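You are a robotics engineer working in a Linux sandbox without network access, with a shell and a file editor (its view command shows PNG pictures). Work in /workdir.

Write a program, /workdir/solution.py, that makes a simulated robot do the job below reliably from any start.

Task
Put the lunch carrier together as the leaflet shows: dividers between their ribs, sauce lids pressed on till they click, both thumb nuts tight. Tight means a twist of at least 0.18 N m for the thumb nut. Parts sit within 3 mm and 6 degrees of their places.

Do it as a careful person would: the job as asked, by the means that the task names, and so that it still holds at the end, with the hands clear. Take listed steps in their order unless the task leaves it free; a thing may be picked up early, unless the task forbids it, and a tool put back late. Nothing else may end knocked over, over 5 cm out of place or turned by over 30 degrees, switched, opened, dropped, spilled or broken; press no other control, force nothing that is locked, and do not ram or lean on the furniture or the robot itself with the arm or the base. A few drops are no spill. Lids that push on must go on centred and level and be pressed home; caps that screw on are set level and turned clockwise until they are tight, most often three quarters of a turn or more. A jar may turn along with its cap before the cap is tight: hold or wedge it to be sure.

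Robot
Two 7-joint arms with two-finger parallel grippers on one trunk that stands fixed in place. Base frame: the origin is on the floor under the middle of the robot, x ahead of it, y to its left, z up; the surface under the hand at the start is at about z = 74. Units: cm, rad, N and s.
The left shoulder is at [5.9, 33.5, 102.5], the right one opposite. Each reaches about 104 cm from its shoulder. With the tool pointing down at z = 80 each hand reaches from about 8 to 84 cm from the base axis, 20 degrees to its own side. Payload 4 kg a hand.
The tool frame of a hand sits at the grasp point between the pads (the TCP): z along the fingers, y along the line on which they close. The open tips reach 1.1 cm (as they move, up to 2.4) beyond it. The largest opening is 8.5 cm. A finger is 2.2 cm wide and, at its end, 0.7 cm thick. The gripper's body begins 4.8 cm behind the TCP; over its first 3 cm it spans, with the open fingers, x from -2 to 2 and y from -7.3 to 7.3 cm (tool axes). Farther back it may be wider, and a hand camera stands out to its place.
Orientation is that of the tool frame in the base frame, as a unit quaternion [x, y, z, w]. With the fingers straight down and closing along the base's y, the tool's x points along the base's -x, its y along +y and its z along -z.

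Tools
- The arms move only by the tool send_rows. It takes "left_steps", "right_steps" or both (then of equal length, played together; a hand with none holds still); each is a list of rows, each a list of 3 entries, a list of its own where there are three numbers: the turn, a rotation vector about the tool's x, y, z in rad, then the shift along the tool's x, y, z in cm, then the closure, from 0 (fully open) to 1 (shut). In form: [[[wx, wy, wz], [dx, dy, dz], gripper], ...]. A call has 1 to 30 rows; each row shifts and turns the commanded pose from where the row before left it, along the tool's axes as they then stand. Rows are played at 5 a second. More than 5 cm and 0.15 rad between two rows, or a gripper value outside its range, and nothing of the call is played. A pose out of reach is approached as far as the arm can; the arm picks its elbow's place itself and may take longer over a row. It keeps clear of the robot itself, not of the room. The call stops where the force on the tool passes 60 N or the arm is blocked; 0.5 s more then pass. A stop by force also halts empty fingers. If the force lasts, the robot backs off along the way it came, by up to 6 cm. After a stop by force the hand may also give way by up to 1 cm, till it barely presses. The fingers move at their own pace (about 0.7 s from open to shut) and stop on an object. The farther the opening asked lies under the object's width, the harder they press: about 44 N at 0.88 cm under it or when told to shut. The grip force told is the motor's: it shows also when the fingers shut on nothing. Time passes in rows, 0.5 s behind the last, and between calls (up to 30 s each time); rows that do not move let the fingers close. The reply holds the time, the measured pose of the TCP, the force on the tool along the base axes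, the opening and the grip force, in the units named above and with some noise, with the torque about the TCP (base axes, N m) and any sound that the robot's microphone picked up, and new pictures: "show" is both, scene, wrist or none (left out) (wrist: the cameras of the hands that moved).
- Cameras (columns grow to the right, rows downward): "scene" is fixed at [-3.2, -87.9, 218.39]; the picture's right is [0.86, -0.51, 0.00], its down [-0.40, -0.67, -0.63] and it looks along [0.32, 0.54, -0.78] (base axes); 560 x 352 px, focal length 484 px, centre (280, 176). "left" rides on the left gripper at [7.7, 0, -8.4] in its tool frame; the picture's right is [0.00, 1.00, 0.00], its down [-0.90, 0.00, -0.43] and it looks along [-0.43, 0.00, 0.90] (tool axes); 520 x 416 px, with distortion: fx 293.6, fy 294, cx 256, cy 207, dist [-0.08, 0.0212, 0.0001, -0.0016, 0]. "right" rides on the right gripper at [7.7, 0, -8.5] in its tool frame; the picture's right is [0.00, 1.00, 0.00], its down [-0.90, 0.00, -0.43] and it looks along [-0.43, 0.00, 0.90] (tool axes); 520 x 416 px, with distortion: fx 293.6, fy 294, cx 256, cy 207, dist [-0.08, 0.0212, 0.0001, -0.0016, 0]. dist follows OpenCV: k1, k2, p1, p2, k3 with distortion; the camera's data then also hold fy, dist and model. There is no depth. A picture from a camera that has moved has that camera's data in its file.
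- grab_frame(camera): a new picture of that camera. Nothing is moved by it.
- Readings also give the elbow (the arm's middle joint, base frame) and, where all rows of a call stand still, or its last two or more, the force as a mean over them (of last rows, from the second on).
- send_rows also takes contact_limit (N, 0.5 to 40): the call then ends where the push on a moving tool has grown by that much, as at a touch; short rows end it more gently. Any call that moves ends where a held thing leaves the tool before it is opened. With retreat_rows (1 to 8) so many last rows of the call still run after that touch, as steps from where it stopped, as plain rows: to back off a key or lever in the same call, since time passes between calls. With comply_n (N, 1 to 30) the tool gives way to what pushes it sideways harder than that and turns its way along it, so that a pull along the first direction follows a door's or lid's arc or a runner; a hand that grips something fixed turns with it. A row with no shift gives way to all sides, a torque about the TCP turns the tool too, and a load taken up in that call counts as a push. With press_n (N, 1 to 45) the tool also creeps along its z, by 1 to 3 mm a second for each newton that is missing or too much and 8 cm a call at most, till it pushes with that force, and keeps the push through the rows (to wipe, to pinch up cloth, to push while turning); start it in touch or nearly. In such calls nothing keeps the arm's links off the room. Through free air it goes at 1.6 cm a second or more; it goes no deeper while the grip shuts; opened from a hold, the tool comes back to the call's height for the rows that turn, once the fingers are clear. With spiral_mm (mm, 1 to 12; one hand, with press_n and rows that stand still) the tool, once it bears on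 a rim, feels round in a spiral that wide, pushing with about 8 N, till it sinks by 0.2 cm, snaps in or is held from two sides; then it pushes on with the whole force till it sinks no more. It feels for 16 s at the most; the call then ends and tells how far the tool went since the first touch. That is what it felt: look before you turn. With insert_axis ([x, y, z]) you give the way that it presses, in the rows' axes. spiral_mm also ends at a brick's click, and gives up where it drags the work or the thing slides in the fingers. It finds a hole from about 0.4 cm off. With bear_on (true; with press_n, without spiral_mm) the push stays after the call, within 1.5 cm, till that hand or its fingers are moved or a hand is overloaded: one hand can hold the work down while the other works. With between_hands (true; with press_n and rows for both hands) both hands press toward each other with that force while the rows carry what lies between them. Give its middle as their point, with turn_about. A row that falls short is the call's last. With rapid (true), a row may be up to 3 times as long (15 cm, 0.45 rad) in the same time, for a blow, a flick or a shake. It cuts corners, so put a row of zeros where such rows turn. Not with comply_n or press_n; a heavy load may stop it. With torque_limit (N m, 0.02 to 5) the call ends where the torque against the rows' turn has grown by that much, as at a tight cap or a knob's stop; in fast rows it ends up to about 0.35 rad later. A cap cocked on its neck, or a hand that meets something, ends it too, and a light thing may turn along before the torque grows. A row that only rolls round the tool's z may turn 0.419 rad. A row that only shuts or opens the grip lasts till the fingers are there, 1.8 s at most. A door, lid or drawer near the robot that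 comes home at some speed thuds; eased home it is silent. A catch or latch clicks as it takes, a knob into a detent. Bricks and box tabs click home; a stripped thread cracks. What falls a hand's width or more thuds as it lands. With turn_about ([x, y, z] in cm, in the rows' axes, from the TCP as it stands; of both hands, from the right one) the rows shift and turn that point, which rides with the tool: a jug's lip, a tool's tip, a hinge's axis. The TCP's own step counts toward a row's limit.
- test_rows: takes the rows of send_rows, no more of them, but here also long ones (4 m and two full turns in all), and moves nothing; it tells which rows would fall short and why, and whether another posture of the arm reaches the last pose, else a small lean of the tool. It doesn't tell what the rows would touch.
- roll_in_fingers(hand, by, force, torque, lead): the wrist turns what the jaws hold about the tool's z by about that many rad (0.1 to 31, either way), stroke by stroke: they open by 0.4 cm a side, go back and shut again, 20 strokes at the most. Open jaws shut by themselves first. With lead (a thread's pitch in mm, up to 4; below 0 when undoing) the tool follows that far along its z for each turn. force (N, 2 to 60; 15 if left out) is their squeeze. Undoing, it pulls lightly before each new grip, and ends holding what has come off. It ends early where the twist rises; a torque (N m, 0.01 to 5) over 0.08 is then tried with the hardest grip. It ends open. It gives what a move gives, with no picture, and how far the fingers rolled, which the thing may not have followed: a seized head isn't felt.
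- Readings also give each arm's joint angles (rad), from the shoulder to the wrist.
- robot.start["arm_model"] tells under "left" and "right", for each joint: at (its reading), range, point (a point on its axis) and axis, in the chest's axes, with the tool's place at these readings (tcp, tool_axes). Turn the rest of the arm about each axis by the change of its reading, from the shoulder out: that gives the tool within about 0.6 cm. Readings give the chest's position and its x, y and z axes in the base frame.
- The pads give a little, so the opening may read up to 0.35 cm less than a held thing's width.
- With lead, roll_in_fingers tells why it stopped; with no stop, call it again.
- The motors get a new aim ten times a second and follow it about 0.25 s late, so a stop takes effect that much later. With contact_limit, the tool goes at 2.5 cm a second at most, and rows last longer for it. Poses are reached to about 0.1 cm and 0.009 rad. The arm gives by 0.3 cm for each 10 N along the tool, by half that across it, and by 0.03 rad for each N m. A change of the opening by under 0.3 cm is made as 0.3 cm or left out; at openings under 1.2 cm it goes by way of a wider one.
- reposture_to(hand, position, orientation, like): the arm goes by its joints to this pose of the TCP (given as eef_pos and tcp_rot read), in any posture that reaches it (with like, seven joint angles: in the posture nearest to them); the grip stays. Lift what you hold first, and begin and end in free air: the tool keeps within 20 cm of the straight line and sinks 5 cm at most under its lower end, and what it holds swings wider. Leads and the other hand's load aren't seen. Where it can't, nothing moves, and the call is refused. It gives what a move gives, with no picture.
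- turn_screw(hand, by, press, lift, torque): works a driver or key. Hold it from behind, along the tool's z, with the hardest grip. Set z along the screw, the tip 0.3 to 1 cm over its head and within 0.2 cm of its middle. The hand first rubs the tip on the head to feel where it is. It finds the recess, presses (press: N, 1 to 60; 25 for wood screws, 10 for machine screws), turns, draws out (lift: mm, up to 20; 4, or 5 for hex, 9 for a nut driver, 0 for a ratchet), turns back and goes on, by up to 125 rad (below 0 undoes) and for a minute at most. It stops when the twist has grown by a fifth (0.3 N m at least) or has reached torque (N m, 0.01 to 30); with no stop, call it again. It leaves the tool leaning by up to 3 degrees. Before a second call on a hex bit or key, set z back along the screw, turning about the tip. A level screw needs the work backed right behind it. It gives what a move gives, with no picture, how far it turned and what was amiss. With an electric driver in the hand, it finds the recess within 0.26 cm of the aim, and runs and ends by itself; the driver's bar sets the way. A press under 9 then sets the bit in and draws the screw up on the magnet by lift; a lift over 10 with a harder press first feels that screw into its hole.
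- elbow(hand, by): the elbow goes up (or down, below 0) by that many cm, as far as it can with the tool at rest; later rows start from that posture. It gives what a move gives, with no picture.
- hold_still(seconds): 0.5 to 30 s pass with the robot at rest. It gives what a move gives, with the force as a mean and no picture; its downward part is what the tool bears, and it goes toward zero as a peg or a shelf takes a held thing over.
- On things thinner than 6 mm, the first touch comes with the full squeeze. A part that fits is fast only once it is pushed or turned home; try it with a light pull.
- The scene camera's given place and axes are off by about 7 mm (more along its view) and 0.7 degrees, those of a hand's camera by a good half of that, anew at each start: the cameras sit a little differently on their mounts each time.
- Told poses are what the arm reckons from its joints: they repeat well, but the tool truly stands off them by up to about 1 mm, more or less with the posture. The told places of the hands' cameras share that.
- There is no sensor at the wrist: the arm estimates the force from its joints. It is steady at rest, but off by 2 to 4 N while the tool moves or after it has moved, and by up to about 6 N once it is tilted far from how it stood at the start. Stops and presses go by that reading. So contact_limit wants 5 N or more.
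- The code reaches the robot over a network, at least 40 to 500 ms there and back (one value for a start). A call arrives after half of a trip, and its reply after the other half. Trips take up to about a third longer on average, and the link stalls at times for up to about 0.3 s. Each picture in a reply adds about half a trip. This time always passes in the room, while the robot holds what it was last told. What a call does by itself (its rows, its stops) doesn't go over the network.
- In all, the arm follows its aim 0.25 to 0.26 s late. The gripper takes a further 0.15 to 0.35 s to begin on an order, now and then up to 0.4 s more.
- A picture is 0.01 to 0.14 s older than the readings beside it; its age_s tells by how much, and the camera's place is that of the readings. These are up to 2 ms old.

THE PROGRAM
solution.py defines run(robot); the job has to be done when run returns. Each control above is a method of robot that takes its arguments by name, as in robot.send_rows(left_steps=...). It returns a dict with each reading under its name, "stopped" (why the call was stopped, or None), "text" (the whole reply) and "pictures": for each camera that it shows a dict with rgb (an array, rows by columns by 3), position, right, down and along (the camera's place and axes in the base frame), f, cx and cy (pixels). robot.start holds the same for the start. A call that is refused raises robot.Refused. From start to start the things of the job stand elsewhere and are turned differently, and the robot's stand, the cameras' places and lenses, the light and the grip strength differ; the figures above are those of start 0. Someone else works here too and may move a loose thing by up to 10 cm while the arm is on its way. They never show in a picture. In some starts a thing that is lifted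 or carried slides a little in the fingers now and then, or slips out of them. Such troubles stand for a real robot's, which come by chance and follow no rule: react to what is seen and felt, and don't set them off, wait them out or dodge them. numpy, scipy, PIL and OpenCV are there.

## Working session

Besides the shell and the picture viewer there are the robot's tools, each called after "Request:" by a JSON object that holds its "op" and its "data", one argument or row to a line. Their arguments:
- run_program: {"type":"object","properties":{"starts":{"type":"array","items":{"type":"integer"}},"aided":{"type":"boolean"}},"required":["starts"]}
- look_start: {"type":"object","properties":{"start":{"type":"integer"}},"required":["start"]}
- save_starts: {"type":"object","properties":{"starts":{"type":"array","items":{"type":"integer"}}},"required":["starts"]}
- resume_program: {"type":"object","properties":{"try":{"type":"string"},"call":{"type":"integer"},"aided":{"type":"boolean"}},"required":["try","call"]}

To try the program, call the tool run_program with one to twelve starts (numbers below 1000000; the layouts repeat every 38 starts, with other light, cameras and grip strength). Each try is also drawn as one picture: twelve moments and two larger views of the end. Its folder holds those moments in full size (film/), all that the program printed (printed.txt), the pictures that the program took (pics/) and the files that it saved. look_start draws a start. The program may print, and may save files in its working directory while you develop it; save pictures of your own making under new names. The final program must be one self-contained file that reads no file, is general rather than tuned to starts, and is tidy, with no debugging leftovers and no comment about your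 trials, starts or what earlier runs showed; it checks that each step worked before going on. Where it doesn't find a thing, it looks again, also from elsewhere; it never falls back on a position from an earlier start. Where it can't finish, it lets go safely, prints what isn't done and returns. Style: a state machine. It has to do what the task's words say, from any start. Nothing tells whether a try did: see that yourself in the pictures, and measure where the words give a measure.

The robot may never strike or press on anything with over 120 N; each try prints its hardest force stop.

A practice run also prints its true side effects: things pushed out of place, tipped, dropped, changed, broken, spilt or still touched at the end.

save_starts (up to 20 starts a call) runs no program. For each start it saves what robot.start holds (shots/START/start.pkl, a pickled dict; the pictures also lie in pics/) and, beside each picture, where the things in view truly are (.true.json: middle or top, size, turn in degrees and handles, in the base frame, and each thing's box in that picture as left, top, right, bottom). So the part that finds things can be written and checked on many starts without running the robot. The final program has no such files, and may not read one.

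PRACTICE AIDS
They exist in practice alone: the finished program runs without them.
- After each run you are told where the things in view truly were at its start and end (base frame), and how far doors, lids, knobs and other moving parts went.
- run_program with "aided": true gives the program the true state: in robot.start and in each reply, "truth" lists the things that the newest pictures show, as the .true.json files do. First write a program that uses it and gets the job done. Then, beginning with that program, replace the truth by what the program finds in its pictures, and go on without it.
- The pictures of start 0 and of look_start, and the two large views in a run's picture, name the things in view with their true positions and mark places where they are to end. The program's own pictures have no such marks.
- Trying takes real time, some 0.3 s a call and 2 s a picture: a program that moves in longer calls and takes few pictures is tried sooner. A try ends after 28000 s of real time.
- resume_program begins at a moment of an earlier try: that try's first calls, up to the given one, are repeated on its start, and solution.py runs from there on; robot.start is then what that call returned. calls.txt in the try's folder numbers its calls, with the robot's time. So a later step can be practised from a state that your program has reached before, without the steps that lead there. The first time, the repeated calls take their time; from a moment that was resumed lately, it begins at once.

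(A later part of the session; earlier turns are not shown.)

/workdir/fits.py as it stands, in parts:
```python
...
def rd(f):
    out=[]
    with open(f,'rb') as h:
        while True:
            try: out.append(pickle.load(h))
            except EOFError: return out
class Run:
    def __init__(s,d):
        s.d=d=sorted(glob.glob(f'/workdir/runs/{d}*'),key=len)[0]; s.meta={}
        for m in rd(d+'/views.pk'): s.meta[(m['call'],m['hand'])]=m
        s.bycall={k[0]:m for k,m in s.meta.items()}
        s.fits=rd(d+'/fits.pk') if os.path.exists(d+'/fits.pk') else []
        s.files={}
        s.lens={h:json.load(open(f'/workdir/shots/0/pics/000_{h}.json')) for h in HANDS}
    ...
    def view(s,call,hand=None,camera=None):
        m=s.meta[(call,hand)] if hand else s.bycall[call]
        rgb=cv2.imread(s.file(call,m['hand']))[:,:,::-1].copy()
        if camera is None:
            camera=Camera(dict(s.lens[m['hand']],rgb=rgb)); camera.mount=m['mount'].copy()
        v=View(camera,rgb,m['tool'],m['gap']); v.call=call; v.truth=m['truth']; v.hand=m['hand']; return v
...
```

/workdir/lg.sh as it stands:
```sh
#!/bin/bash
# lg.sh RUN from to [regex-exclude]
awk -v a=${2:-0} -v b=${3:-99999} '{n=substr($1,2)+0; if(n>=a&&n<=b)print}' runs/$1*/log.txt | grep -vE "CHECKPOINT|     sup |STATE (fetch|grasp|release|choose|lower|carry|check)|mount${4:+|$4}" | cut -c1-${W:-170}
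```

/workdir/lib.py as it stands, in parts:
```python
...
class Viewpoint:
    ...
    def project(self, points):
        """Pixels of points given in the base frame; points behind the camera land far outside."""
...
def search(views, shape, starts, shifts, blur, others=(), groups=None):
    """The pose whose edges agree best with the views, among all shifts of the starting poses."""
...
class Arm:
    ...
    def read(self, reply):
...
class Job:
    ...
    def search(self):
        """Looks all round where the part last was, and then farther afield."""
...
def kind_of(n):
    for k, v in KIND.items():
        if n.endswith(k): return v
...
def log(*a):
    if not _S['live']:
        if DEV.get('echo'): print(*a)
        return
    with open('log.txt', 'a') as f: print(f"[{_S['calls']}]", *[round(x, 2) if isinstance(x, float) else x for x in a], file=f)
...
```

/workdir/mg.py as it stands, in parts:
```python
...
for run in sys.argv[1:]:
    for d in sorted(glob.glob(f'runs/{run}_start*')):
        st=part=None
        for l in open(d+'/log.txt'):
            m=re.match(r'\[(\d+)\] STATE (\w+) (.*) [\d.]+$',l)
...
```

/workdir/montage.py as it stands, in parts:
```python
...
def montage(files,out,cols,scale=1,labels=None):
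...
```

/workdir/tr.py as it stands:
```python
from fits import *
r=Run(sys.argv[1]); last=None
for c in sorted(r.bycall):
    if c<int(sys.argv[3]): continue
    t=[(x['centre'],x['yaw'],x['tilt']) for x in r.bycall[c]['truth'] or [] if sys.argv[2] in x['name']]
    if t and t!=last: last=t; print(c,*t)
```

```bash
cd /workdir; export OMP_NUM_THREADS=1; sed -n 274,296p runs/031_start184/moves.txt | cut -c1-200; python tr.py 031_start184 "red" 270;  CROP=520 COLS=2 ALL=1 python fits.py 031_start184 276:raw 288:raw 292:raw 298:raw
```

```text
[274] send_rows left 1 {'show': 'wrist'} [53.02, 11.28, 101.31] F [1.4, -0.1, -1.7] T [0.01, 0.36, -0.11] gap 0.44 22.5  | 
[275] send_rows left 13 {} [49.55, 3.88, 95.47] F [0.4, -0.1, -1.2] T [0.01, 0.01, 0.21] gap 0.44 22.5  | 
[276] send_rows left 1 {'show': 'wrist'} [49.56, 3.87, 95.5] F [0.5, -0.1, -1.2] T [0.01, 0.02, 0.18] gap 0.44 23.2  | 
[277] send_rows left 2 {'contact_limit': 10} [49.63, 3.84, 94.95] F [0.1, -0.5, -2.2] T [0.05, 0.05, -0.01] gap 0.44 22.7  | 
[278] send_rows left 1 {'contact_limit': 10} [49.64, 3.83, 94.91] F [-0.1, -0.4, -2.3] T [0.01, 0.02, 0.02] gap 0.44 22.5  | 
[279] send_rows left 1 {'contact_limit': 10} [49.57, 3.81, 94.97] F [-0.4, -0.1, -2.0] T [-0.05, 0.04, -0.07] gap 0.44 22.5  | 
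[280] send_rows left 1 {'contact_limit': 10} [49.58, 3.97, 94.86] F [-0.4, -0.6, -2.0] T [-0.02, -0.02, 0.0] gap 0.44 22.4  | 
[281] send_rows left 1 {'contact_limit': 10} [49.68, 3.86, 94.98] F [-0.5, -0.2, -2.1] T [-0.09, 0.06, -0.1] gap 0.44 22.3  | 
[282] send_rows left 4 {'contact_limit': 6} [49.55, 3.82, 93.82] F [0.7, 0.9, 2.5] T [0.37, 0.13, 0.19] gap 0.44 22.5  | 
[283] send_rows left 4 {'contact_limit': 7} [49.57, 3.72, 92.17] F [0.6, -2.1, 0.7] T [0.14, -0.07, -0.05] gap 0.52 22.9 stopped in row 4 (left hand): the force on the tool changed by as much as was a
[284] send_rows left 2 {'contact_limit': 7} [49.56, 3.76, 92.19] F [0.4, -1.7, 0.7] T [0.3, 0.03, -0.09] gap 0.52 23.1 stopped in row 2 (left hand): the force on the tool changed by as much as was ask
[285] send_rows left 2 {'contact_limit': 12} [49.58, 3.8, 92.0] F [-2.1, -2.2, 9.8] T [0.64, -0.15, 0.15] gap 0.55 23.6  | 
[286] send_rows left 2 {} [49.57, 3.79, 92.11] F [0.9, -0.2, -0.5] T [0.09, 0.09, -0.11] gap 1.41 0.0  | 
[287] send_rows left 6 {} [49.69, 3.97, 96.75] F [1.1, -0.8, -0.6] T [0.19, 0.06, -0.3] gap 1.41 0.0  | 
[288] send_rows left 2 {} [49.7, 3.97, 96.77] F [1.1, -0.8, -0.6] T [0.19, 0.08, -0.29] gap 8.51 0.1  | 
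[289] send_rows left 1 {'show': 'wrist'} [49.7, 3.97, 96.77] F [1.1, -0.8, -0.7] T [0.19, 0.07, -0.3] gap 8.51 0.0  | 
[290] send_rows left 6 {} [53.54, 11.59, 97.98] F [1.3, -1.5, 0.0] T [0.21, 0.02, -0.1] gap 8.51 0.0  | 
[291] send_rows left 2 {} [53.54, 11.59, 97.99] F [1.4, -1.4, 0.0] T [0.2, 0.04, -0.1] gap 8.51 0.0  | 
[292] send_rows left 1 {'show': 'wrist'} [53.54, 11.59, 97.99] F [1.4, -1.4, 0.0] T [0.2, 0.03, -0.11] gap 8.51 0.1  | 
[293] send_rows left 3 {} [53.54, 11.59, 97.99] F [1.4, -1.4, 0.0] T [0.2, 0.02, -0.12] gap 8.51 0.0  | 
[294] send_rows left 6 {} [53.58, 11.69, 102.98] F [-0.2, -1.1, -0.6] T [0.2, -0.03, -0.15] gap 8.51 0.1  | 
[295] send_rows left 23 {} [50.82, 5.61, 98.04] F [0.9, -1.5, -0.1] T [0.23, 0.07, 0.09] gap 8.51 0.1  | 
[296] send_rows left 1 {'show': 'wrist'} [50.82, 5.61, 98.05] F [0.9, -1.5, 0.0] T [0.22, 0.09, 0.09] gap 8.51 0.1  | 
272 ([71.0, 44.2, 81.0], -45.0, 0)
274 ([56.7, 14.9, 98.3], -45.0, 0)
276 ([53.3, 7.4, 92.5], -47.0, 1)
289 ([53.1, 7.6, 89.6], -47.0, 20)Traceback (most recent call last):
  File "/workdir/fits.py", line 39, in <module>
    im=cv2.resize(r.view(int(call)).rgb[:,:,::-1],None,fx=1.5,fy=1.5,interpolation=cv2.INTER_CUBIC); ims.append(im); lab.append(a); continue
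                  ~~~~~~^^^^^^^^^^^
  File "/workdir/fits.py", line 24, in view
    m=s.meta[(call,hand)] if hand else s.bycall[call]
                                       ~~~~~~~~^^^^^^
KeyError: 288
```

```bash
cd /workdir; export OMP_NUM_THREADS=1; CROP=520 COLS=2 ALL=1 python fits.py 031_start184 276:frame 289:raw 292:raw 298:raw; W=220 ./lg.sh 031_start184 40 262 "candidates|held|last look|at grasp|ends" | grep -E "frame|rel |seated|== "
```

```text
[52]   refit frame 53.19,7.18,74.00 yaw -45.0 tilt 0.1 moved [ 0.27  0.23 -0.16] sup 0.52 423 [0.02 0.02 0.04]
[52]   rel [0.01 0.25 0.  ] tilt 0.07 yaw 0.01
[52] ==  blue pot left 4.58 0.00,5.15,5.77 yaw 0.0 tilt 0.0 to 53.18,7.17,74.45 yaw -45.0 tilt 0.0
[65]   refit frame 53.20,7.17,73.98 yaw -45.0 tilt 0.1 moved [ 0.01 -0.01 -0.02] sup 0.68 176 [0.03 0.03 0.08]
[67]   refit frame 53.18,7.18,73.96 yaw -45.0 tilt 0.1 moved [-0.02  0.01 -0.02] sup 0.72 262 [0.02 0.02 0.07]
[72]   seated [-0.   -0.05  0.1 ] [-0.6 -1.   4.9]
[79]   refit frame 53.18,7.17,74.00 yaw -45.2 tilt 0.1 moved [-0.   -0.01  0.04] sup 0.63 204 [0.02 0.02 0.06]
[79]   rel [0.07 0.02 0.05] tilt 0.08 yaw 0.28
[79] ==  divider right 8.36 1.50,-0.00,4.27 yaw 180.0 tilt 0.0 to 53.23,7.14,74.80 yaw 134.6 tilt 0.0
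[102]   seated [-0.04 -0.03 -0.03] [-0.1 -1.4 -0.5]
[109]   rel [ 0.    0.1  -0.02] tilt 0.52 yaw 0.78
[109] ==  lid right 3.83 0.00,0.00,2.96 yaw -75.0 tilt 0.0 to 53.21,7.15,78.70 yaw 134.5 tilt 0.0
[128] ==  lid right 3.74 0.00,0.00,2.96 yaw -15.0 tilt 0.0 to 53.21,7.15,78.70 yaw 134.5 tilt 0.0
[149]   seated [ 0.05 -0.01 -0.09] [-0.2 -0.4  2.3]
[156]   rel [-0.03  0.01 -0.08] tilt 0.53 yaw 0.0
[156] ==  white pot left 3.4 0.00,5.15,5.77 yaw 0.0 tilt 0.0 to 53.07,7.10,80.23 yaw -45.6 tilt 0.0
[173]   refit frame 53.20,7.20,74.04 yaw -45.1 tilt 0.1 moved [0.12 0.11 0.04] sup 0.56 118 [0.04 0.06 0.09]
[175]   refit frame 53.20,7.19,74.05 yaw -45.2 tilt 0.1 moved [-0.01 -0.02  0.01] sup 0.61 182 [0.03 0.03 0.09]
[180]   seated [-0.    0.02 -0.  ] [-0.8 -1.   3.8]
[187]   refit frame 53.17,7.17,73.97 yaw -45.1 tilt 0.0 moved [-0.03 -0.01 -0.07] sup 0.6 172 [0.03 0.03 0.03]
[187]   rel [0.01 0.07 0.03] tilt 0.03 yaw 0.23
[187] ==  divider right 4.19 1.50,-0.00,3.87 yaw 180.0 tilt 0.0 to 53.22,7.21,80.53 yaw 134.7 tilt 0.0
[207]   seated [ 0.02  0.08 -0.03] [-1.1 -1.8  3.7]
[214]   rel [ 0.   -0.05 -0.  ] tilt 0.49 yaw 0.35
[214] ==  lid right 4.29 0.00,0.00,2.96 yaw -90.0 tilt 0.0 to 53.20,7.20,84.47 yaw 134.6 tilt 0.0
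[231] ==  lid right 4.05 0.00,0.00,2.96 yaw -75.0 tilt 0.0 to 53.20,7.20,84.47 yaw 134.6 tilt 0.0
[254]   seated [ 0.05  0.03 -0.02] [-1.7 -1.1  4.5]
[261]   rel [-0.07 -0.03 -0.05] tilt 0.34 yaw 0.0
[261] ==  red pot left 4.32 0.00,5.15,5.77 yaw 0.0 tilt 0.0 to 53.14,7.15,85.98 yaw -45.4 tilt 0.0
```

View /workdir/v/m.png

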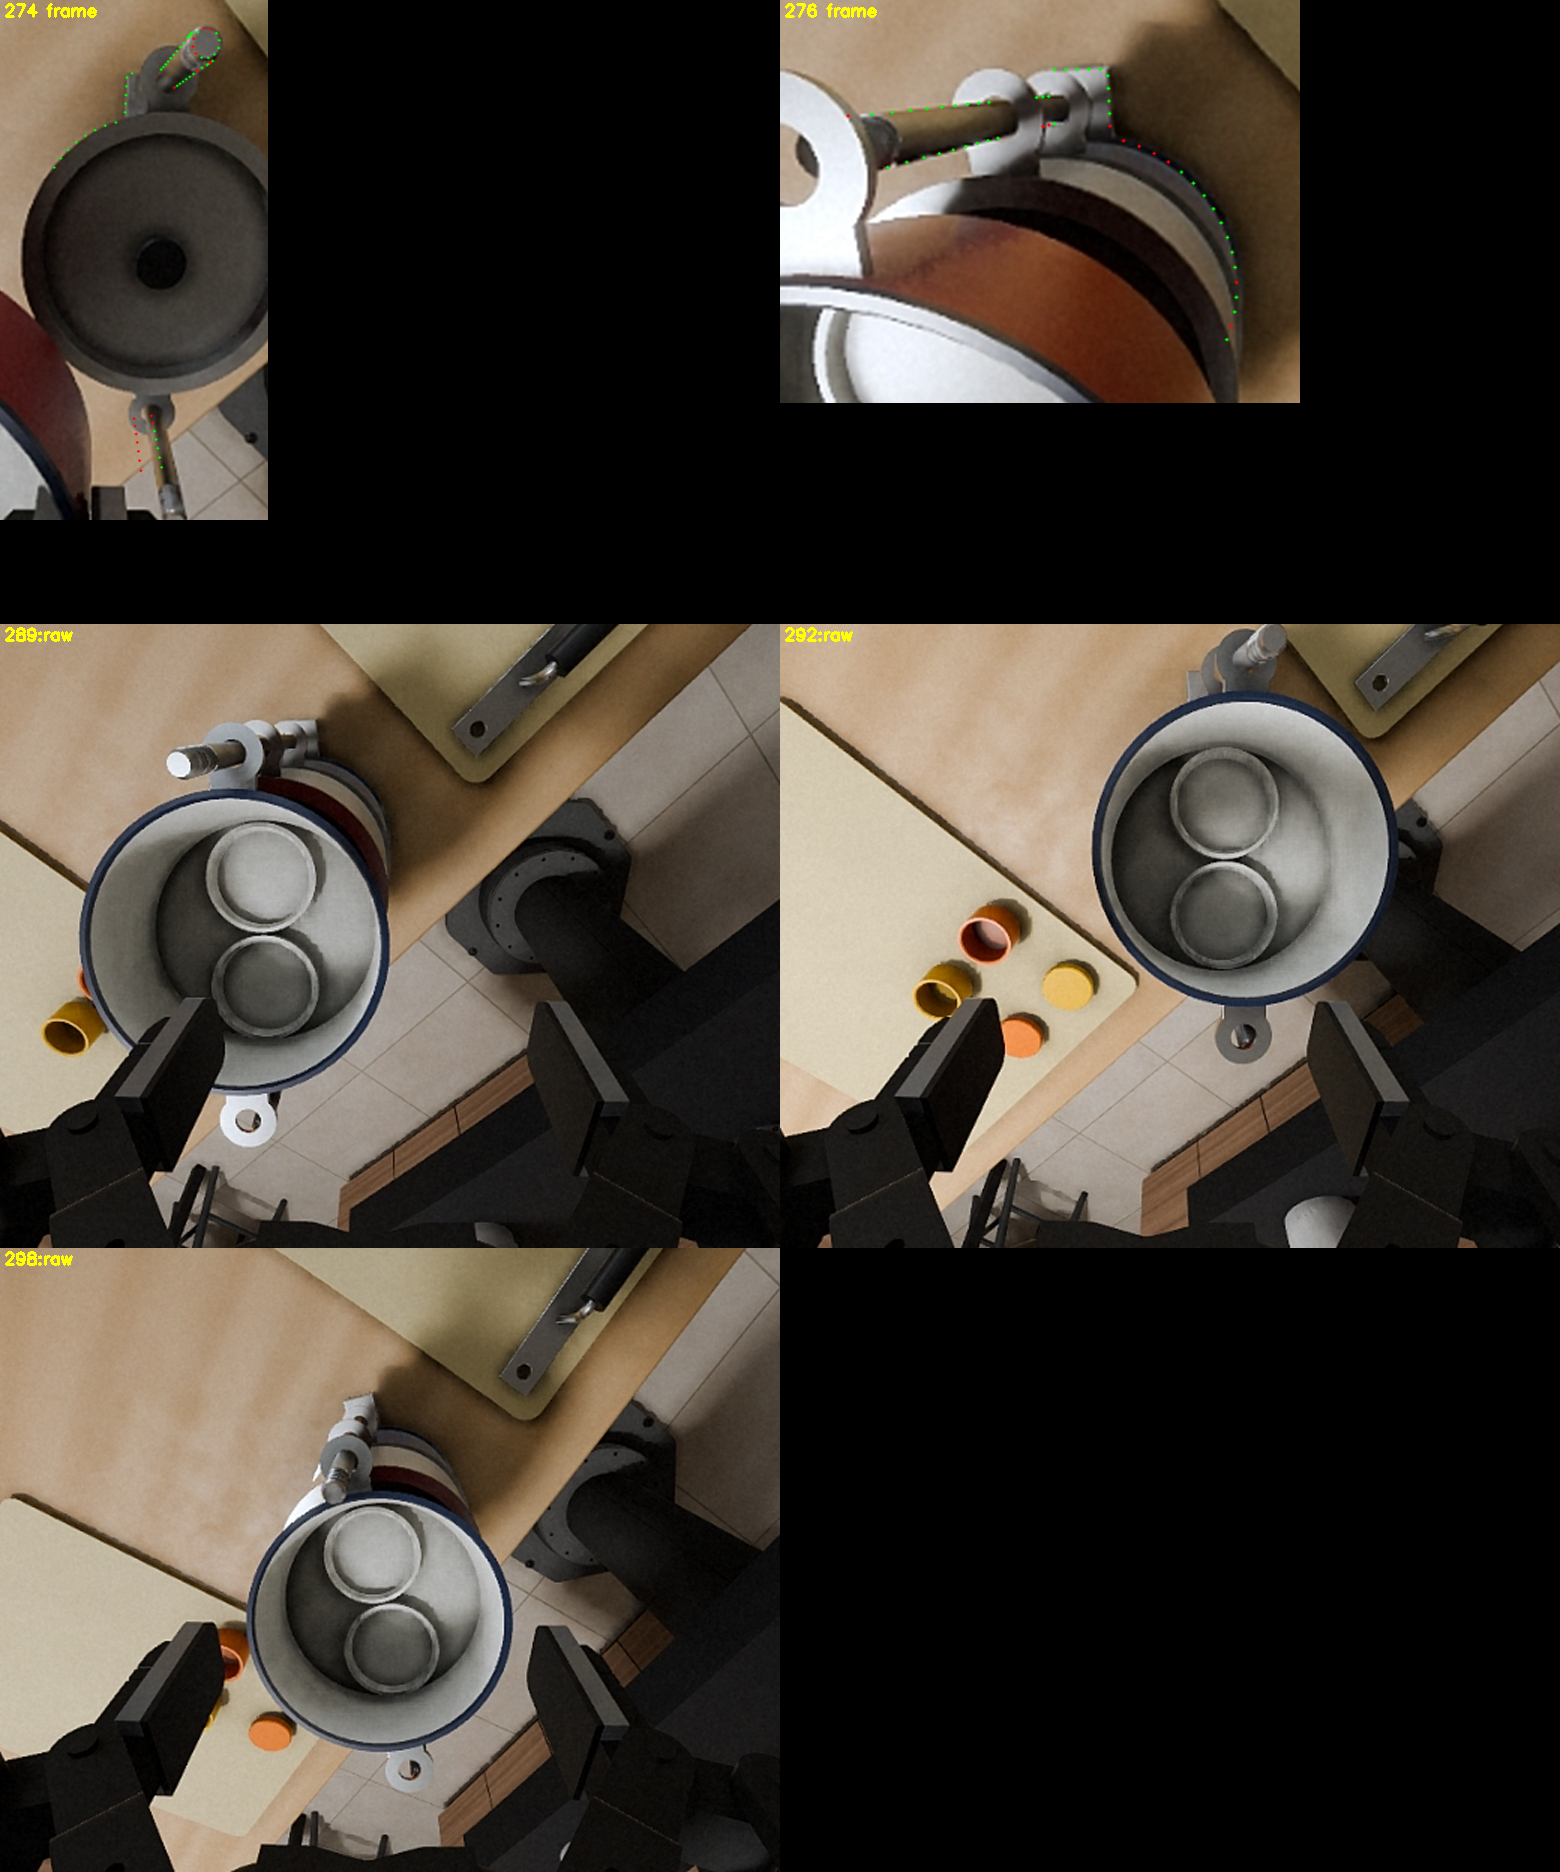

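```bash
cd /workdir; export OMP_NUM_THREADS=1; grep -n "nut" -A12 src/b_shapes.py | sed -n 1,60p; python - <<'E'
from fits import *
r=Run('031_start182')
for k,m in r.meta.items():
    if k[0]>=488 and k[0]<515:
        print(k,[ (x['centre'],x.get('tilt'),x['yaw']) for x in m['truth'] if 'nut' in x['name']], np.round(m['tool'][:3,3],1))
ims=[]
for c in (495,497,499,502,504,508,510,512):
    if c not in r.bycall: continue
    v=r.view(c); p=v.project(np.array([[45.1,-4.2,75.3]]))[0].round().astype(int)
    a=np.pad(v.rgb,((40,40),(40,40),(0,0)))[p[1]:p[1]+80,p[0]:p[0]+80]
    if a.shape[:2]!=(80,80): continue
    a=(255*(a/255.)**0.6).astype(np.uint8)
    ims.append(cv2.resize(a[:,:,::-1],None,fx=5,fy=5,interpolation=cv2.INTER_CUBIC))
montage(ims,'/workdir/v/m.png',4,1,[str(i) for i in range(len(ims))])
E
sed -n 484,494p runs/031_start182/moves.txt | cut -c1-220;  sed -n 555,576p runs/031_start182/moves.txt | cut -c1-260
```

```text
153:def nut_shape():
154-    s = Shape()
155-    s.circle("rim", 1.25, 1.54, 32, border=True)
156-    s.circle("wall", 1.25, 0.54, 32, foot=True, border=True)
157-    s.bar("wall", (0, 0, 0.55), (0, 0, 1.5), 1.25, 5)
158-    s.solids += [("disc", 0.0, 1.15, 1.5), ("wall", 0.0, 1.15, 0.55, 1.5)]
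159-    return s.done(np.vstack([ring(0.85, NUT_TOP), ring(1.26, 1.0)]))
160-
161-
162-def divider_shape():
163-    s = Shape()
164-    for side in (-1, 1):
165-        y, x = side * 0.145, side * 4.87
--
188:              cap=cap_shape(), nut=nut_shape(), divider=divider_shape())
189-OPEN_HAND = open_hand_shape()
190-
191-
192-def tip_reach(gap):
193-    """How far the finger tips stand beyond the TCP at this opening."""
194-    return math.sqrt(5.67 ** 2 - (gap / 2 - 0.544) ** 2) - 3.19
195-
196-
197-def finger_boxes(gap):
198-    """Boxes in the tool frame that enclose the fingers and their links."""
199-    tip, half = tip_reach(gap), gap / 2
200-    spans = [(1.2, half - 0.08, half + 1.5, tip - 3.9, tip + 0.1),
(490, 'right') [([49.7, -24.5, 79.1], 1, 175.0)] [ 49.7 -24.4  81.1]
(495, 'right') [([45.1, -4.2, 75.3], 154, -113.0), ([57.7, 2.3, 93.1], 0, -101.0)] [47.6 -3.9 97.9]
(497, 'right') [([45.1, -4.2, 75.3], 154, -113.0), ([57.7, 2.3, 93.1], 0, -101.0)] [51.6 -2.7 98. ]
(499, 'right') [([45.1, -4.2, 75.3], 154, -113.0), ([57.7, 2.3, 93.1], 0, -101.0)] [52.9 -6.8 98. ]
(502, 'right') [([45.1, -4.2, 75.3], 154, -113.0)] [ 43.7 -14.2  87.1]
(504, 'right') [([45.1, -4.2, 75.3], 154, -113.0)] [45.  -4.2 84.7]
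(508, 'right') [([45.1, -4.2, 75.3], 154, -113.0), ([57.7, 2.3, 93.1], 0, -101.0)] [42.3 -3.  98. ]
(510, 'right') [([45.1, -4.2, 75.3], 154, -113.0), ([57.7, 2.3, 93.1], 0, -101.0)] [46.2 -1.5 98. ]
(512, 'right') [([45.1, -4.2, 75.3], 154, -113.0), ([57.7, 2.3, 93.1], 0, -101.0)] [47.7 -5.4 98. ]
(514, 'right') [([45.1, -4.2, 75.3], 154, -113.0)] [42.3 -3.4 98. ]
[484] send_rows right 1 {'contact_limit': 10} [49.61, -24.45, 79.94] F [-0.8, 0.6, 0.2] T [-0.28, -0.13, 0.11] gap 4.45 0.1  | 
[485] send_rows right 1 {'contact_limit': 10} [49.61, -24.5, 80.06] F [-1.1, 0.2, -0.5] T [-0.08, -0.11, 0.14] gap 4.45 0.0  | 
[486] send_rows right 1 {'show': 'wrist'} [49.63, -24.5, 80.07] F [-1.1, 0.1, -0.7] T [-0.1, -0.13, 0.12] gap 4.45 0.1  | 
[487] send_rows right 4 {'contact_limit': 8} [49.69, -24.47, 77.59] F [-1.8, 0.8, 1.8] T [-0.33, -0.36, 0.03] gap 4.45 0.1  | 
[488] send_rows right 2 {} [49.67, -24.48, 77.58] F [-1.9, 0.7, 2.0] T [-0.3, -0.36, 0.02] gap 2.4 29.1  | 
[489] send_rows right 5 {} [49.72, -24.46, 81.16] F [0.7, 0.1, -0.8] T [-0.12, 0.12, -0.07] gap 2.4 30.3  | 
[490] send_rows right 1 {'show': 'wrist'} [49.71, -24.45, 81.12] F [0.8, 0.1, -0.8] T [-0.11, 0.13, -0.07] gap 2.4 29.7  | 
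[491] send_rows right 25 {} [50.2, -5.3, 91.15] F [0.0, 0.1, -0.8] T [-0.18, -0.17, 0.04] gap 0.0 23.4 stopped in row 13 (right hand): the held thing left the tool; the commanded pose is now the measured one | heard: thu
[492] send_rows right 3 {} [50.21, -5.3, 91.14] F [-0.8, -0.2, -0.9] T [-0.14, -0.21, 0.09] gap 0.0 23.9  | 
[493] send_rows right 6 {} [50.22, -5.31, 96.18] F [-0.5, 0.9, -0.7] T [-0.25, -0.04, 0.05] gap 0.0 23.2  | 
[494] send_rows right 7 {} [47.56, -3.92, 97.97] F [-0.2, -1.0, -0.7] T [-0.03, -0.07, -0.04] gap 8.53 0.0  | 
[555] send_rows right 1 {'show': 'wrist'} [47.56, -5.85, 97.9] F [-0.8, 0.5, -0.3] T [-0.22, -0.25, -0.02] gap 8.53 0.0  | 
[556] send_rows right 29 {} [39.8, -45.96, 106.14] F [-0.8, 1.0, 0.2] T [-0.26, -0.03, 0.07] gap 8.53 0.1  | 
[557] send_rows left 19 {} [40.41, 3.13, 93.36] F [1.4, -0.1, 0.2] T [0.11, 0.02, 0.22] gap 8.53 0.0  | 
[558] send_rows left 1 {'show': 'wrist'} [40.41, 3.13, 93.4] F [1.2, 0.0, 0.3] T [0.1, 0.0, 0.22] gap 8.53 0.1  | 
[559] send_rows left 11 {} [45.8, -4.58, 85.0] F [1.3, 0.5, 1.2] T [0.04, 0.13, 0.14] gap 8.53 0.1  | 
[560] send_rows left 1 {'show': 'wrist'} [45.79, -4.61, 85.06] F [1.4, 0.8, 0.8] T [-0.02, 0.19, 0.12] gap 8.53 0.1  | 
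[561] send_rows left 23 {} [45.7, -4.54, 103.99] F [1.5, 0.7, -1.0] T [-0.04, 0.23, 0.05] gap 8.53 0.0  | 
[562] send_rows right 3 {} [39.91, -45.95, 106.12] F [-0.6, 0.2, -0.9] T [-0.04, -0.09, -0.14] gap 8.53 0.0  | 
[563] send_rows right 6 {} [39.86, -46.01, 111.18] F [-1.5, 0.5, -1.3] T [-0.35, -0.25, -0.11] gap 8.53 0.1  | 
[564] send_rows left 16 {} [45.65, -4.44, 104.41] F [0.7, 0.4, -1.0] T [0.01, 0.28, -0.05] gap 8.53 0.1  | 
[565] send_rows right 3 {} [39.86, -46.01, 111.16] F [-1.5, 0.4, -1.2] T [-0.18, -0.2, -0.03] gap 8.53 0.1  | 
[566] send_rows right 6 {} [39.9, -45.98, 116.2] F [-1.4, 1.5, -1.3] T [-0.36, -0.3, -0.05] gap 8.53 0.1  | 
[567] send_rows left 16 {} [45.6, -4.4, 104.96] F [0.8, 1.1, -1.1] T [-0.07, 0.09, 0.11] gap 8.53 0.0  | 
[568] send_rows right 3 {} [39.9, -45.97, 116.19] F [-1.3, 1.6, -1.0] T [-0.42, -0.22, -0.01] gap 8.53 0.0  | 
[569] send_rows right 6 {} [39.87, -45.97, 121.16] F [-1.3, 1.0, -1.8] T [-0.35, -0.31, -0.04] gap 8.53 0.1  | 
[570] send_rows left 16 {} [45.59, -4.4, 105.58] F [0.9, 0.8, -1.9] T [-0.02, 0.19, 0.03] gap 8.53 0.1  | 
[571] send_rows right 3 {} [39.87, -45.95, 121.15] F [-1.4, 1.2, -1.8] T [-0.37, -0.33, -0.05] gap 8.53 0.0  | 
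[572] send_rows right 6 {} [39.91, -46.0, 126.14] F [-0.8, 0.6, -1.7] T [-0.23, -0.2, -0.05] gap 8.53 0.0  | 
[573] send_rows left 16 {} [39.97, 46.04, 105.97] F [2.7, 0.3, 0.7] T [-0.03, 0.25, -0.14] gap 8.53 0.1  | 
[574] send_rows right 23 {} [41.91, -11.83, 126.1] F [-1.1, 0.4, -0.8] T [-0.15, -0.27, -0.07] gap 8.53 0.1  | 
[575] send_rows left 1 {} [40.0, 45.91, 106.0] F [1.4, 1.8, -0.1] T [-0.33, 0.26, -0.15] gap 8.53 0.2  | 
[576] send_rows right 19 {} [40.04, -46.03, 105.87] F [-1.0, 0.4, 0.8] T [-0.16, -0.23, 0.0] gap 8.53 0.1  | 
```

View /workdir/v/m.png

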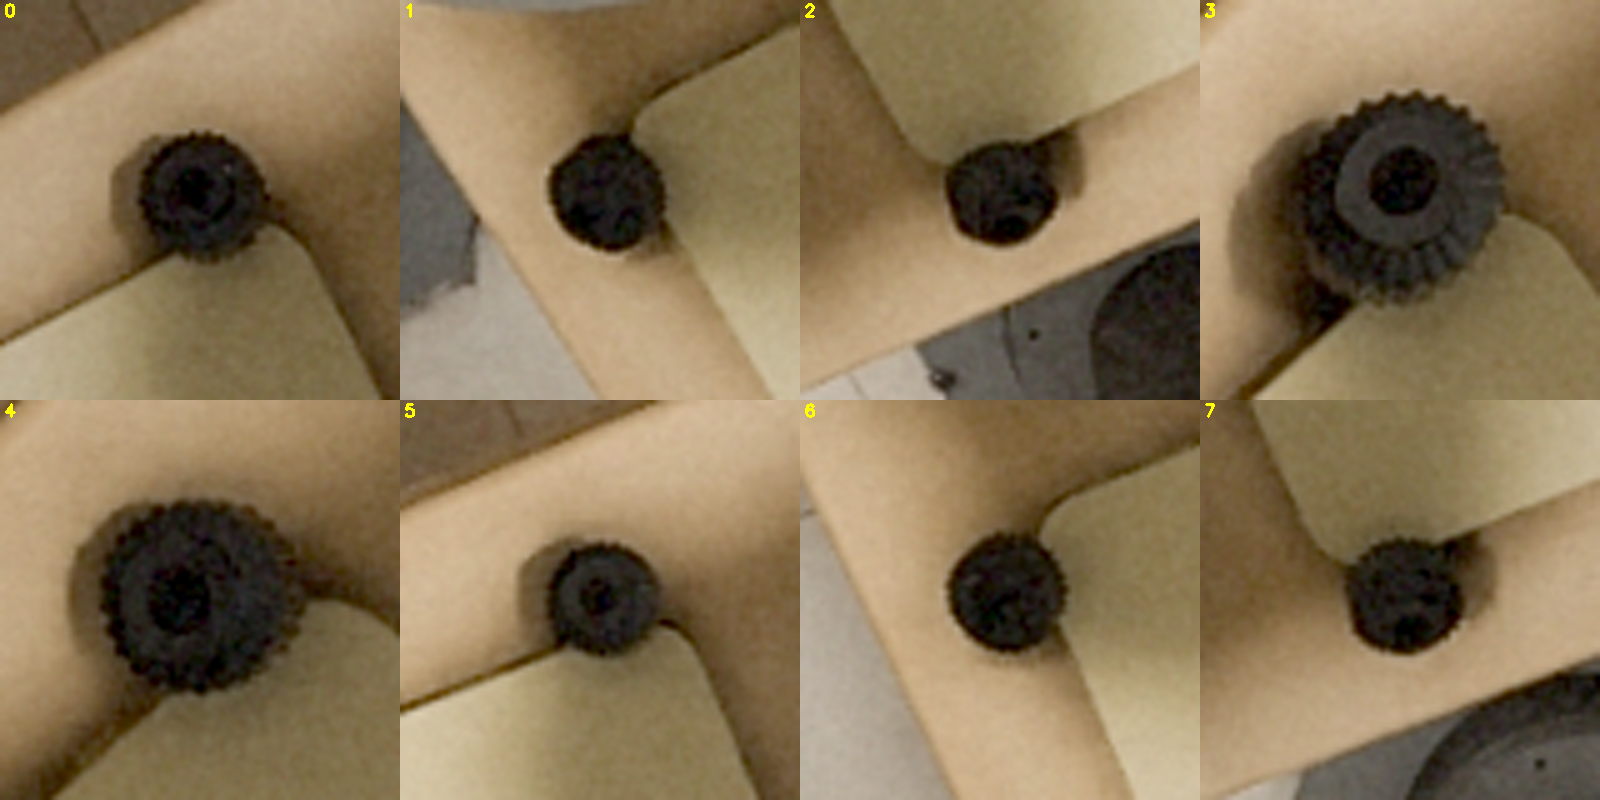

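```bash
cd /workdir; export OMP_NUM_THREADS=1; cat > sl.py <<'E'
"""slip-outs: part, height, landing"""
from fits import *
import re
for run in sys.argv[1:]:
  for d in sorted(glob.glob(f'runs/{run}_start*')):
    L=open(d+'/log.txt').read().split('\n'); M=None
    for i,l in enumerate(L):
        if 'SETBACK it slipped' in l or 'SETBACK it is not in the fingers' in l:
            c=int(l[1:l.index(']')]); part=re.search(r'recover (.*) [\d.]+$',L[i+1])[1]
            mv=[x for x in open(d+'/moves.txt') if x.startswith(f'[{c}]')][0]
            pos=re.search(r'\} (\[.*?\])',mv)[1]; rows=mv.split()[3]; row=re.search(r'row (\d+)',mv)
            loc=next((x for x in L[i:] if 'located' in x or 'rel ' in x),'')
            M=M or rd(d+'/views.pk'); tr=''
            m=re.search(r'located .*? ([-\d.]+),([-\d.]+),',loc)
            if m:
                for v in M:
                    if v['call']>c and v['truth']:
                        t=[x for x in v['truth'] if kind_of(x['name'])==part.split()[-1] and np.hypot(x['centre'][0]-float(m[1]),x['centre'][1]-float(m[2]))<5.5]
                        if t: t=min(t,key=lambda x:np.hypot(x['centre'][0]-float(m[1]),x['centre'][1]-float(m[2]))); tr=f"{t['centre']} tilt {t.get('tilt')}"; break
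            print(d[5:].replace('_start',':'),c,part,'at',pos,f"row {row and row[1]}/{rows}",'->',tr)
E
python sl.py 024 026 028 029 030 031; grep -A22 "^\[561\]   short" runs/031_start182/log.txt | cut -c1-250 | head -12; sed -n 561,562p runs/031_start182/calls.txt | cut -c1-300
```

```text
024:16 111 divider at [56.76, -23.57, 82.57] row 1/1 -> [56.7, -25.0, 76.5] tilt 0
024:16 384 orange cap at [51.73, 27.39, 89.73] row 13/28 -> [51.6, 29.1, 75.4] tilt 0
024:21 267 yellow cup at [56.92, 34.02, 81.3] row 1/1 -> [58.2, 33.0, 76.1] tilt 0
024:21 434 bar at [49.81, -14.0, 83.61] row 5/5 -> [49.9, -14.0, 77.2] tilt 0
024:27 99 divider at [54.87, -16.1, 82.52] row 10/24 -> [56.5, -24.5, 78.1] tilt 0
026:49 429 bar at [61.5, -30.47, 83.41] row 4/27 -> [63.6, -40.0, 75.0] tilt 96
026:72 64 orange cup at [58.73, 17.51, 81.3] row 7/14 -> [58.2, 10.2, 75.3] tilt 0
028:78 120 divider at [59.57, -19.5, 82.47] row 5/5 -> [59.7, -20.7, 77.3] tilt 12
028:78 226 divider at [55.51, -1.66, 82.8] row 11/22 -> [57.7, -5.1, 76.5] tilt 0
028:78 499 lid at [67.53, -7.76, 81.26] row 5/5 -> [67.6, -7.8, 75.6] tilt 0
028:79 46 frame at [65.29, 3.63, 96.56] row 4/12 -> [66.9, 9.0, 83.8] tilt 0
028:79 149 lid at [59.35, -9.75, 84.24] row 5/20 -> [63.4, -10.7, 75.6] tilt 0
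029:102 60 blue pot at [70.88, 21.16, 84.15] row 5/5 -> [70.9, 26.1, 77.5] tilt 0
029:102 82 blue pot at [70.85, 21.04, 84.09] row 5/5 -> [71.0, 26.0, 77.5] tilt 0
029:111 88 divider at [64.51, -15.05, 82.47] row 5/5 -> [64.4, -16.3, 77.3] tilt 11
029:111 190 divider at [64.77, -5.4, 85.52] row 16/30 -> [64.3, -7.5, 76.5] tilt 0
029:111 234 divider at [66.12, 23.71, 83.33] row 17/30 -> [66.7, 25.3, 75.7] tilt 0
029:81 619 None at [47.44, 13.77, 95.14] row 16/18 -> 
029:94 504 nut at [50.27, -5.73, 91.15] row 13/25 -> [50.8, -12.0, 75.6] tilt 0
029:98 397 yellow cap at [50.28, 17.97, 87.88] row 10/26 -> [48.9, 19.3, 75.4] tilt 0
029:98 501 lid at [64.82, -6.94, 83.61] row 8/22 -> [65.3, -8.0, 75.5] tilt 8
030:159 197 divider at [60.75, -4.19, 82.04] row 10/23 -> [63.9, -9.9, 76.5] tilt 0
030:159 436 lid at [72.42, -1.69, 84.53] row 7/25 -> [76.9, -5.7, 75.6] tilt 0
030:164 40 orange cup at [50.7, 13.75, 80.7] row 5/5 -> [52.2, 12.8, 75.3] tilt 0
030:175 115 divider at [54.82, -9.96, 83.12] row 10/23 -> [58.1, -14.8, 76.6] tilt 90
030:175 432 lid at [73.79, -15.02, 83.32] row 3/22 -> [74.6, -15.8, 75.6] tilt 0
031:179 210 divider at [63.44, -35.36, 82.0] row 5/5 -> [63.4, -36.8, 76.5] tilt 0
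031:182 491 nut at [50.2, -5.3, 91.15] row 13/25 -> [45.1, -4.2, 75.3] tilt 154
031:183 353 orange cap at [54.19, 17.14, 89.88] row 17/30 -> [50.1, 19.6, 75.4] tilt 0
031:183 505 nut at [50.91, -9.79, 91.01] row 15/27 -> [51.2, -14.6, 75.6] tilt 0
031:184 120 lid at [54.75, -7.61, 84.48] row 7/19 -> [55.5, -8.0, 75.8] tilt 3
031:186 41 orange cup at [59.05, 18.75, 81.33] row 8/14 -> [58.4, 11.6, 75.3] tilt 0
031:190 211 lid at [65.52, -15.16, 81.28] row 5/21 -> [69.2, -20.8, 75.7] tilt 1
031:190 402 lid at [59.8, -6.41, 81.69] row 7/21 -> [61.2, -6.9, 75.6] tilt 0
[561]   short [  5.7  -50.54  -2.01] time_s: 1332.1
left_eef_pos: [45.7, -4.54, 103.99]
left_tcp_rot: [-0.595, 0.786, 0.146, -0.083]
left_wrist_force: [1.5, 0.7, -1.0]
left_ft_torque: [-0.04, 0.23, 0.05]
left_finger_gap: 8.53
left_grasp_force: 0.0
left_joint angles: [0.668, 0.922, -0.145, 0.49, -0.005, 2.053, 1.068]
left_elbow: [32.62,
[561] SETBACK the left arm fell short
[561] STATE recover nut 1332.1
[561] CHECKPOINT recover
561 1332.1 s send_rows
562 1333.2 s send_rows
```

```bash
cd /workdir; cat exp/tip.py; cat harness.py; cat build.py; sed -n 1,75p src/b_shapes.py
```

```text
import os
def main(robot):
    start = int(os.getcwd().split('start')[-1].split('_')[0].strip('/'))
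    kind, yaw = {114:('bar',0),115:('bar',90),116:('bar',-90),117:('cup',45),118:('cup',200),119:('nut',0),120:('nut',100),121:('pot',-90),122:('divider',None),123:('divider',0),124:('divider',70),125:('divider',None)}[start]
    job = Job(robot); job.survey(); scene = job.scene
    def until(state, stop):
        while state and not stop(state):
            log("STATE", state.__name__, job.task and job.task.part); checkpoint(job, state.__name__)
            try: state = state()
            except (Setback, robot.Refused) as s:
                job.setbacks += 1; log("SETBACK", s); print('setback', s)
                state = job.recover if job.setbacks < 5 else None
        return state
    if kind == 'divider':
        until(job.choose, lambda s: s == job.carry and job.task.part.kind == 'divider')
        task = job.task; arm, part = task.arm, task.part
        if yaw is None:
            arm.move(moved(arm.tool, (-2.0, 1.5, 1.0), (0.0, 0.25, 0.2)))
        else:
            seat = job.spare_seats(part, arm)[0]
            T = level(*seat.goal[:3, 3] + UP * 1.5, yaw * DEG) @ pose(matrix=rot(X * 30 * DEG))
            arm.move(*way(arm, scene.obstacles(part), arm.tool, T @ inv(task.held), task.load, TABLE + 4))
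        arm.grip(4); arm.grip(0.0)
        until(job.recover, lambda s: s == job.choose and len(job.done) == 2)
        print('done', len(job.done)); return
    part = min(scene.of(kind), key=lambda p: p.T[0, 3]); home = part.T; found = None
    for arm in sorted(job.arms, key=lambda a: np.linalg.norm(a.shoulder - home[:3, 3])):
        for spare in job.spare_seats(part, arm):
            turn = rot(UP * yaw * DEG) @ rot(X * (96 if kind == 'bar' else 90) * DEG) @ rot(UP * (40 if kind == 'pot' else 0) * DEG)
            part.T = goal = pose(spare.goal[:3, 3] - UP * part.shape.lowest(turn), turn)
            task = Task(scene, job.arms, part, [Seat(None, home, 1.4)])
            if task.arm: found = task; break
        if found: break
    if not found: print('no way to tip'); return
    arm = task.arm
    end = best_end(arm, scene.obstacles(part), kind, task.seats, task.grasp, task.grip.release, arm.tool)
    target = goal @ task.grasp
    part.T, task.grasp, job.task = home, end[2] @ task.grasp, task
    log('TIP', arm.name, desc(goal), desc(task.grasp @ pose(matrix=DOWN)))
    job.fetch(); job.grasp()
    arm.move(*way(arm, scene.obstacles(part), arm.tool, raised(target, 2), task.load, TABLE + 4))
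    arm.feel(raised(target, -0.5), 6); held = task.held
    part.T = arm.tool @ held
    arm.grip(task.grip.release); job.back_out(arm, 6)
    task.held = None; part.fallen = True
    LEAFLET[:] = [(kind, part.colour)]; job.frame.built = True
    spare = Seat(None, home, 1.4)
    Job.seats = lambda *a: [spare]
    Job.fit_base = lambda *a: True
    until(job.search, lambda s: s == job.choose and not tipped(part.T) and job.task is not task)
    print('end', desc(part.T))


# ================= dev harness
import pickle as _pk, os as _os, time as _tm, traceback as _tb
np.set_printoptions(precision=2, suppress=True, linewidth=200)
DEV = {}
_S = dict(calls=0, views=[], log=None, shown=0, live=False, truths=[])
KIND = {'lunch carrier frame': 'frame', 'enamel pot': 'pot', 'steel pot lid': 'lid', 'pot divider': 'divider', 'sauce cup': 'cup', 'sauce lid': 'cap', 'handle bar': 'bar', 'thumb nut': 'nut'}
def kind_of(n):
    for k, v in KIND.items():
        if n.endswith(k): return v
def true_parts(T):
    return [(kind_of(t['name']), level(t['centre'][0], t['centre'][1], t['foot_top_z'][0], t['yaw'] * DEG), t['name']) for t in T if kind_of(t['name'])]
def desc(T): return f'{T[0,3]:.2f},{T[1,3]:.2f},{T[2,3]:.2f} yaw {yaw_of(T)/DEG:.1f} tilt {tilt_of(T)/DEG:.1f}'
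def log(*a):
    if not _S['live']:
        if DEV.get('echo'): print(*a)
        return
    with open('log.txt', 'a') as f: print(f"[{_S['calls']}]", *[round(x, 2) if isinstance(x, float) else x for x in a], file=f)
def record(arm, view):
    view.call = _S['calls']
    if _S['live']:
        with open('views.pk', 'ab') as f: _pk.dump(dict(call=_S['calls'], hand=arm.name, tool=view.tool, gap=view.gap, mount=arm.camera.mount, truth=arm.reply.get('truth')), f)
def show(views, shape, T, others=(), tag=''):
    if _S['live']:
        with open('fits.pk', 'ab') as f:
            nm = {id(s): k for k, s in SHAPES.items()}
            _pk.dump(dict(call=_S['calls'], views=[(v.call, [(nm[id(s)], P) for s, P in v.load]) for v in views], kind=nm[id(shape)], T=T, others=[(nm[id(s)], P) for s, P in others], tag=tag), f)
class _P(_pk.Pickler):
    def persistent_id(s, o):
        if isinstance(o, _Robot): return 'robot'
        if isinstance(o, Shape): return 'S' + [k for k, v in SHAPES.items() if v is o][0]
        if isinstance(o, type) and o.__name__ in globals() and globals()[o.__name__] is o and o.__module__ == __name__: return 'C' + o.__name__
        if isinstance(o, dict) and 'pictures' in o: return 'reply'
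        if isinstance(o, View): return 'none'
class _U(_pk.Unpickler):
    def persistent_load(s, i):
        if i == 'none': return None
        return s.robot if i == 'robot' else s.robot.start if i == 'reply' else SHAPES[i[1:]] if i[0] == 'S' else globals()[i[1:]]
def checkpoint(job, tag, **extra):
    if _S['live']:
        with open(f"ck_{_S['calls']}.pk", 'wb') as f: _P(f).dump((job, extra))
        log('CHECKPOINT', tag)
def restore(robot, path):
    u = _U(open(path, 'rb')); u.robot = robot
    job, extra = u.load()
    _S['calls'] = int(path.split('_')[-1][:-3])
    return job, extra
class _Robot:
    def __init__(s, r): s._r = r; s.start = r.start; s.Refused = r.Refused
    def __getattr__(s, n):
        f = getattr(s._r, n)
        def call(*a, **k):
            r = f(*a, **k); _S['calls'] += 1
            h = k.get('hand') or ('left' if 'left_steps' in k else 'right')
            if r.get('stopped') and 'as much as was asked' not in r['stopped']: log('   STOP', n, r['stopped'])
            with open('moves.txt', 'a') as o: print(f"[{_S['calls']}]", n, h, len(k.get(h + '_steps', [])), {x: y for x, y in k.items() if 'steps' not in x and x != 'hand'}, r[h + '_eef_pos'], 'F', r[h + '_wrist_force'], 'T', r[h + '_ft_torque'], 'gap', r[h + '_finger_gap'], r[h + '_grasp_force'], r.get('stopped') or '', '|', ' '.join(l for l in r['text'].splitlines() if not l.startswith(('left', 'right', 'chest', 'time_s', 'stop', 'truth'))), file=o)
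            for key in r:
                if not (key.startswith(('left', 'right', 'chest', 'stops so far')) or key in ('stopped', 'text', 'time_s', 'pictures', 'truth')) and not key.startswith('stopped'): log('   KEY', key[:200], str(r[key])[:200])
            return r
        return call
_final_run = globals().get('run')
def run(robot):
    _S['live'] = True
    robot = _Robot(robot); t0 = _tm.time()
    try:
        if 'script' in DEV:
            g = dict(globals()); exec(open('/workdir/exp/' + DEV['script'] + '.py').read(), g); g['main'](robot)
        else: _final_run(robot)
    except Exception:
        log(_tb.format_exc()); print(_tb.format_exc()[-600:])
    log('END real', _tm.time() - t0, 'cpu', _tm.process_time())
"""build.py            -> lib.py (with #dbg lines, plus harness)
   build.py dev [k=v]  -> also solution.py = dev build
   build.py final      -> solution.py without #dbg lines and harness"""
import glob,sys,re
src=''.join(open(f).read() for f in sorted(glob.glob('/workdir/src/*.py')))
dev=src+open('/workdir/harness.py').read()
open('/workdir/lib.py','w').write(dev)
if 'dev' in sys.argv:
    extra=''.join(f'\nDEV[{a.split("=")[0]!r}]={a.split("=",1)[1]!r}' for a in sys.argv if '=' in a)
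    open('/workdir/solution.py','w').write(dev+extra+'\n')
if 'final' in sys.argv:
    open('/workdir/solution.py','w').write(''.join(l for l in src.splitlines(True) if not l.rstrip().endswith('#dbg')))


# ---------------------------------------------------------------- shapes of the parts

class Shape:
    """Sample points along the edges of a part, and the solids that can hide such points.

    Each sample has a tangent, the normals of the two faces that meet there, a side ("out") and
    whether that side is brighter (+1), darker (-1) or either (0).  A "border" sample counts only
    where one of its faces is turned away.  On round bars the sample lies on the axis and the
    visible edge runs "beside" it.
    """
    FIELDS = ("point", "tangent", "face_a", "face_b", "out", "beside", "bright", "border", "group")

    def __init__(self):
        self.rows, self.solids, self.groups = [], [], []

    def _add(self, name, point, tangent, face_a, face_b, out, beside=0.0, bright=0, border=False):
        if name not in self.groups:
            self.groups.append(name)
        vectors = [np.broadcast_to(np.asarray(v, float), point.shape)
                   for v in (point, tangent, face_a, face_b, out)]
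        scalars = [np.full(len(point), v)
                   for v in (float(beside), bright, border or bright > 0, self.groups.index(name))]
        self.rows.append(vectors + scalars)

    @staticmethod
    def _arc(radius, z, x, count, span):
        angle = span[0] + (np.arange(count) + 0.5) * (span[1] - span[0]) / count
        radial = np.stack([np.cos(angle), np.sin(angle), 0 * angle], 1)
        return radial * radius + (x, 0, z), np.cross(UP, radial), radial

    def circle(self, name, radius, z, count, x=0.0, hole=False, foot=False, bright=0, border=False,
               span=(0, 2 * math.pi)):
        point, tangent, radial = self._arc(radius, z, x, count, span)
        side = -radial if hole else radial
        self._add(name, point, tangent, -UP if foot else UP, side, side, bright=bright, border=border)

    def line(self, name, start, end, count, face_a, face_b, bright=0):
        start, end = np.asarray(start, float), np.asarray(end, float)
        point = start + ((np.arange(count) + 0.5) / count)[:, None] * (end - start)
        self._add(name, point, unit(end - start), face_a, face_b, face_b, bright=bright)

    def bar(self, name, start, end, radius, count, bright=0):
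        start, end = np.asarray(start, float), np.asarray(end, float)
        point = start + ((np.arange(count) + 0.5) / count)[:, None] * (end - start)
        for beside in (-radius, radius):
            self._add(name, point, unit(end - start), 0, 0, 0, beside, bright)

    def done(self, skin=None):
        """The skin is a set of points on surfaces that show the part's colour."""
        self.skin = skin
        for k, field in enumerate(self.FIELDS):
            setattr(self, field, np.concatenate([row[k] for row in self.rows]))
        slim = np.abs(self.beside) < 0.9
        self.balls, self.radii = self.point[slim], np.abs(self.beside[slim])
        self.box = np.array([(self.balls - self.radii[:, None]).min(0) * (1, 1, 0),
                             (self.balls + self.radii[:, None]).max(0)])
        return self

    def lowest(self, turn):
        """How far the shape reaches down from its origin when it has this turn."""
        return float(min((self.balls @ turn[2] - self.radii).min(), 0.0))


def ring(radius, z, count=12):
    return np.array([radius * heading(2 * math.pi * k / count) + UP * z for k in range(count)])


X, Y = np.eye(3)[:2]
ROD_X, ROD_TOP, RODS = 6.6, 19.6, ("first rod", "second rod")
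FRAME_FLOOR = 0.45
POT_TOP, POT_FLOOR, EAR_TOP, RIB_TOP, RING_X = 5.5, 0.3, 4.88, 3.3, 2.4
LID_TOP, KNOB_TOP = 1.6, 1.45
DIVIDER_TOP, CUP_TOP, CAP_TOP, NUT_TOP, GRIP_Z = 3.4, 2.6, 1.19, 1.6, 4.0
```

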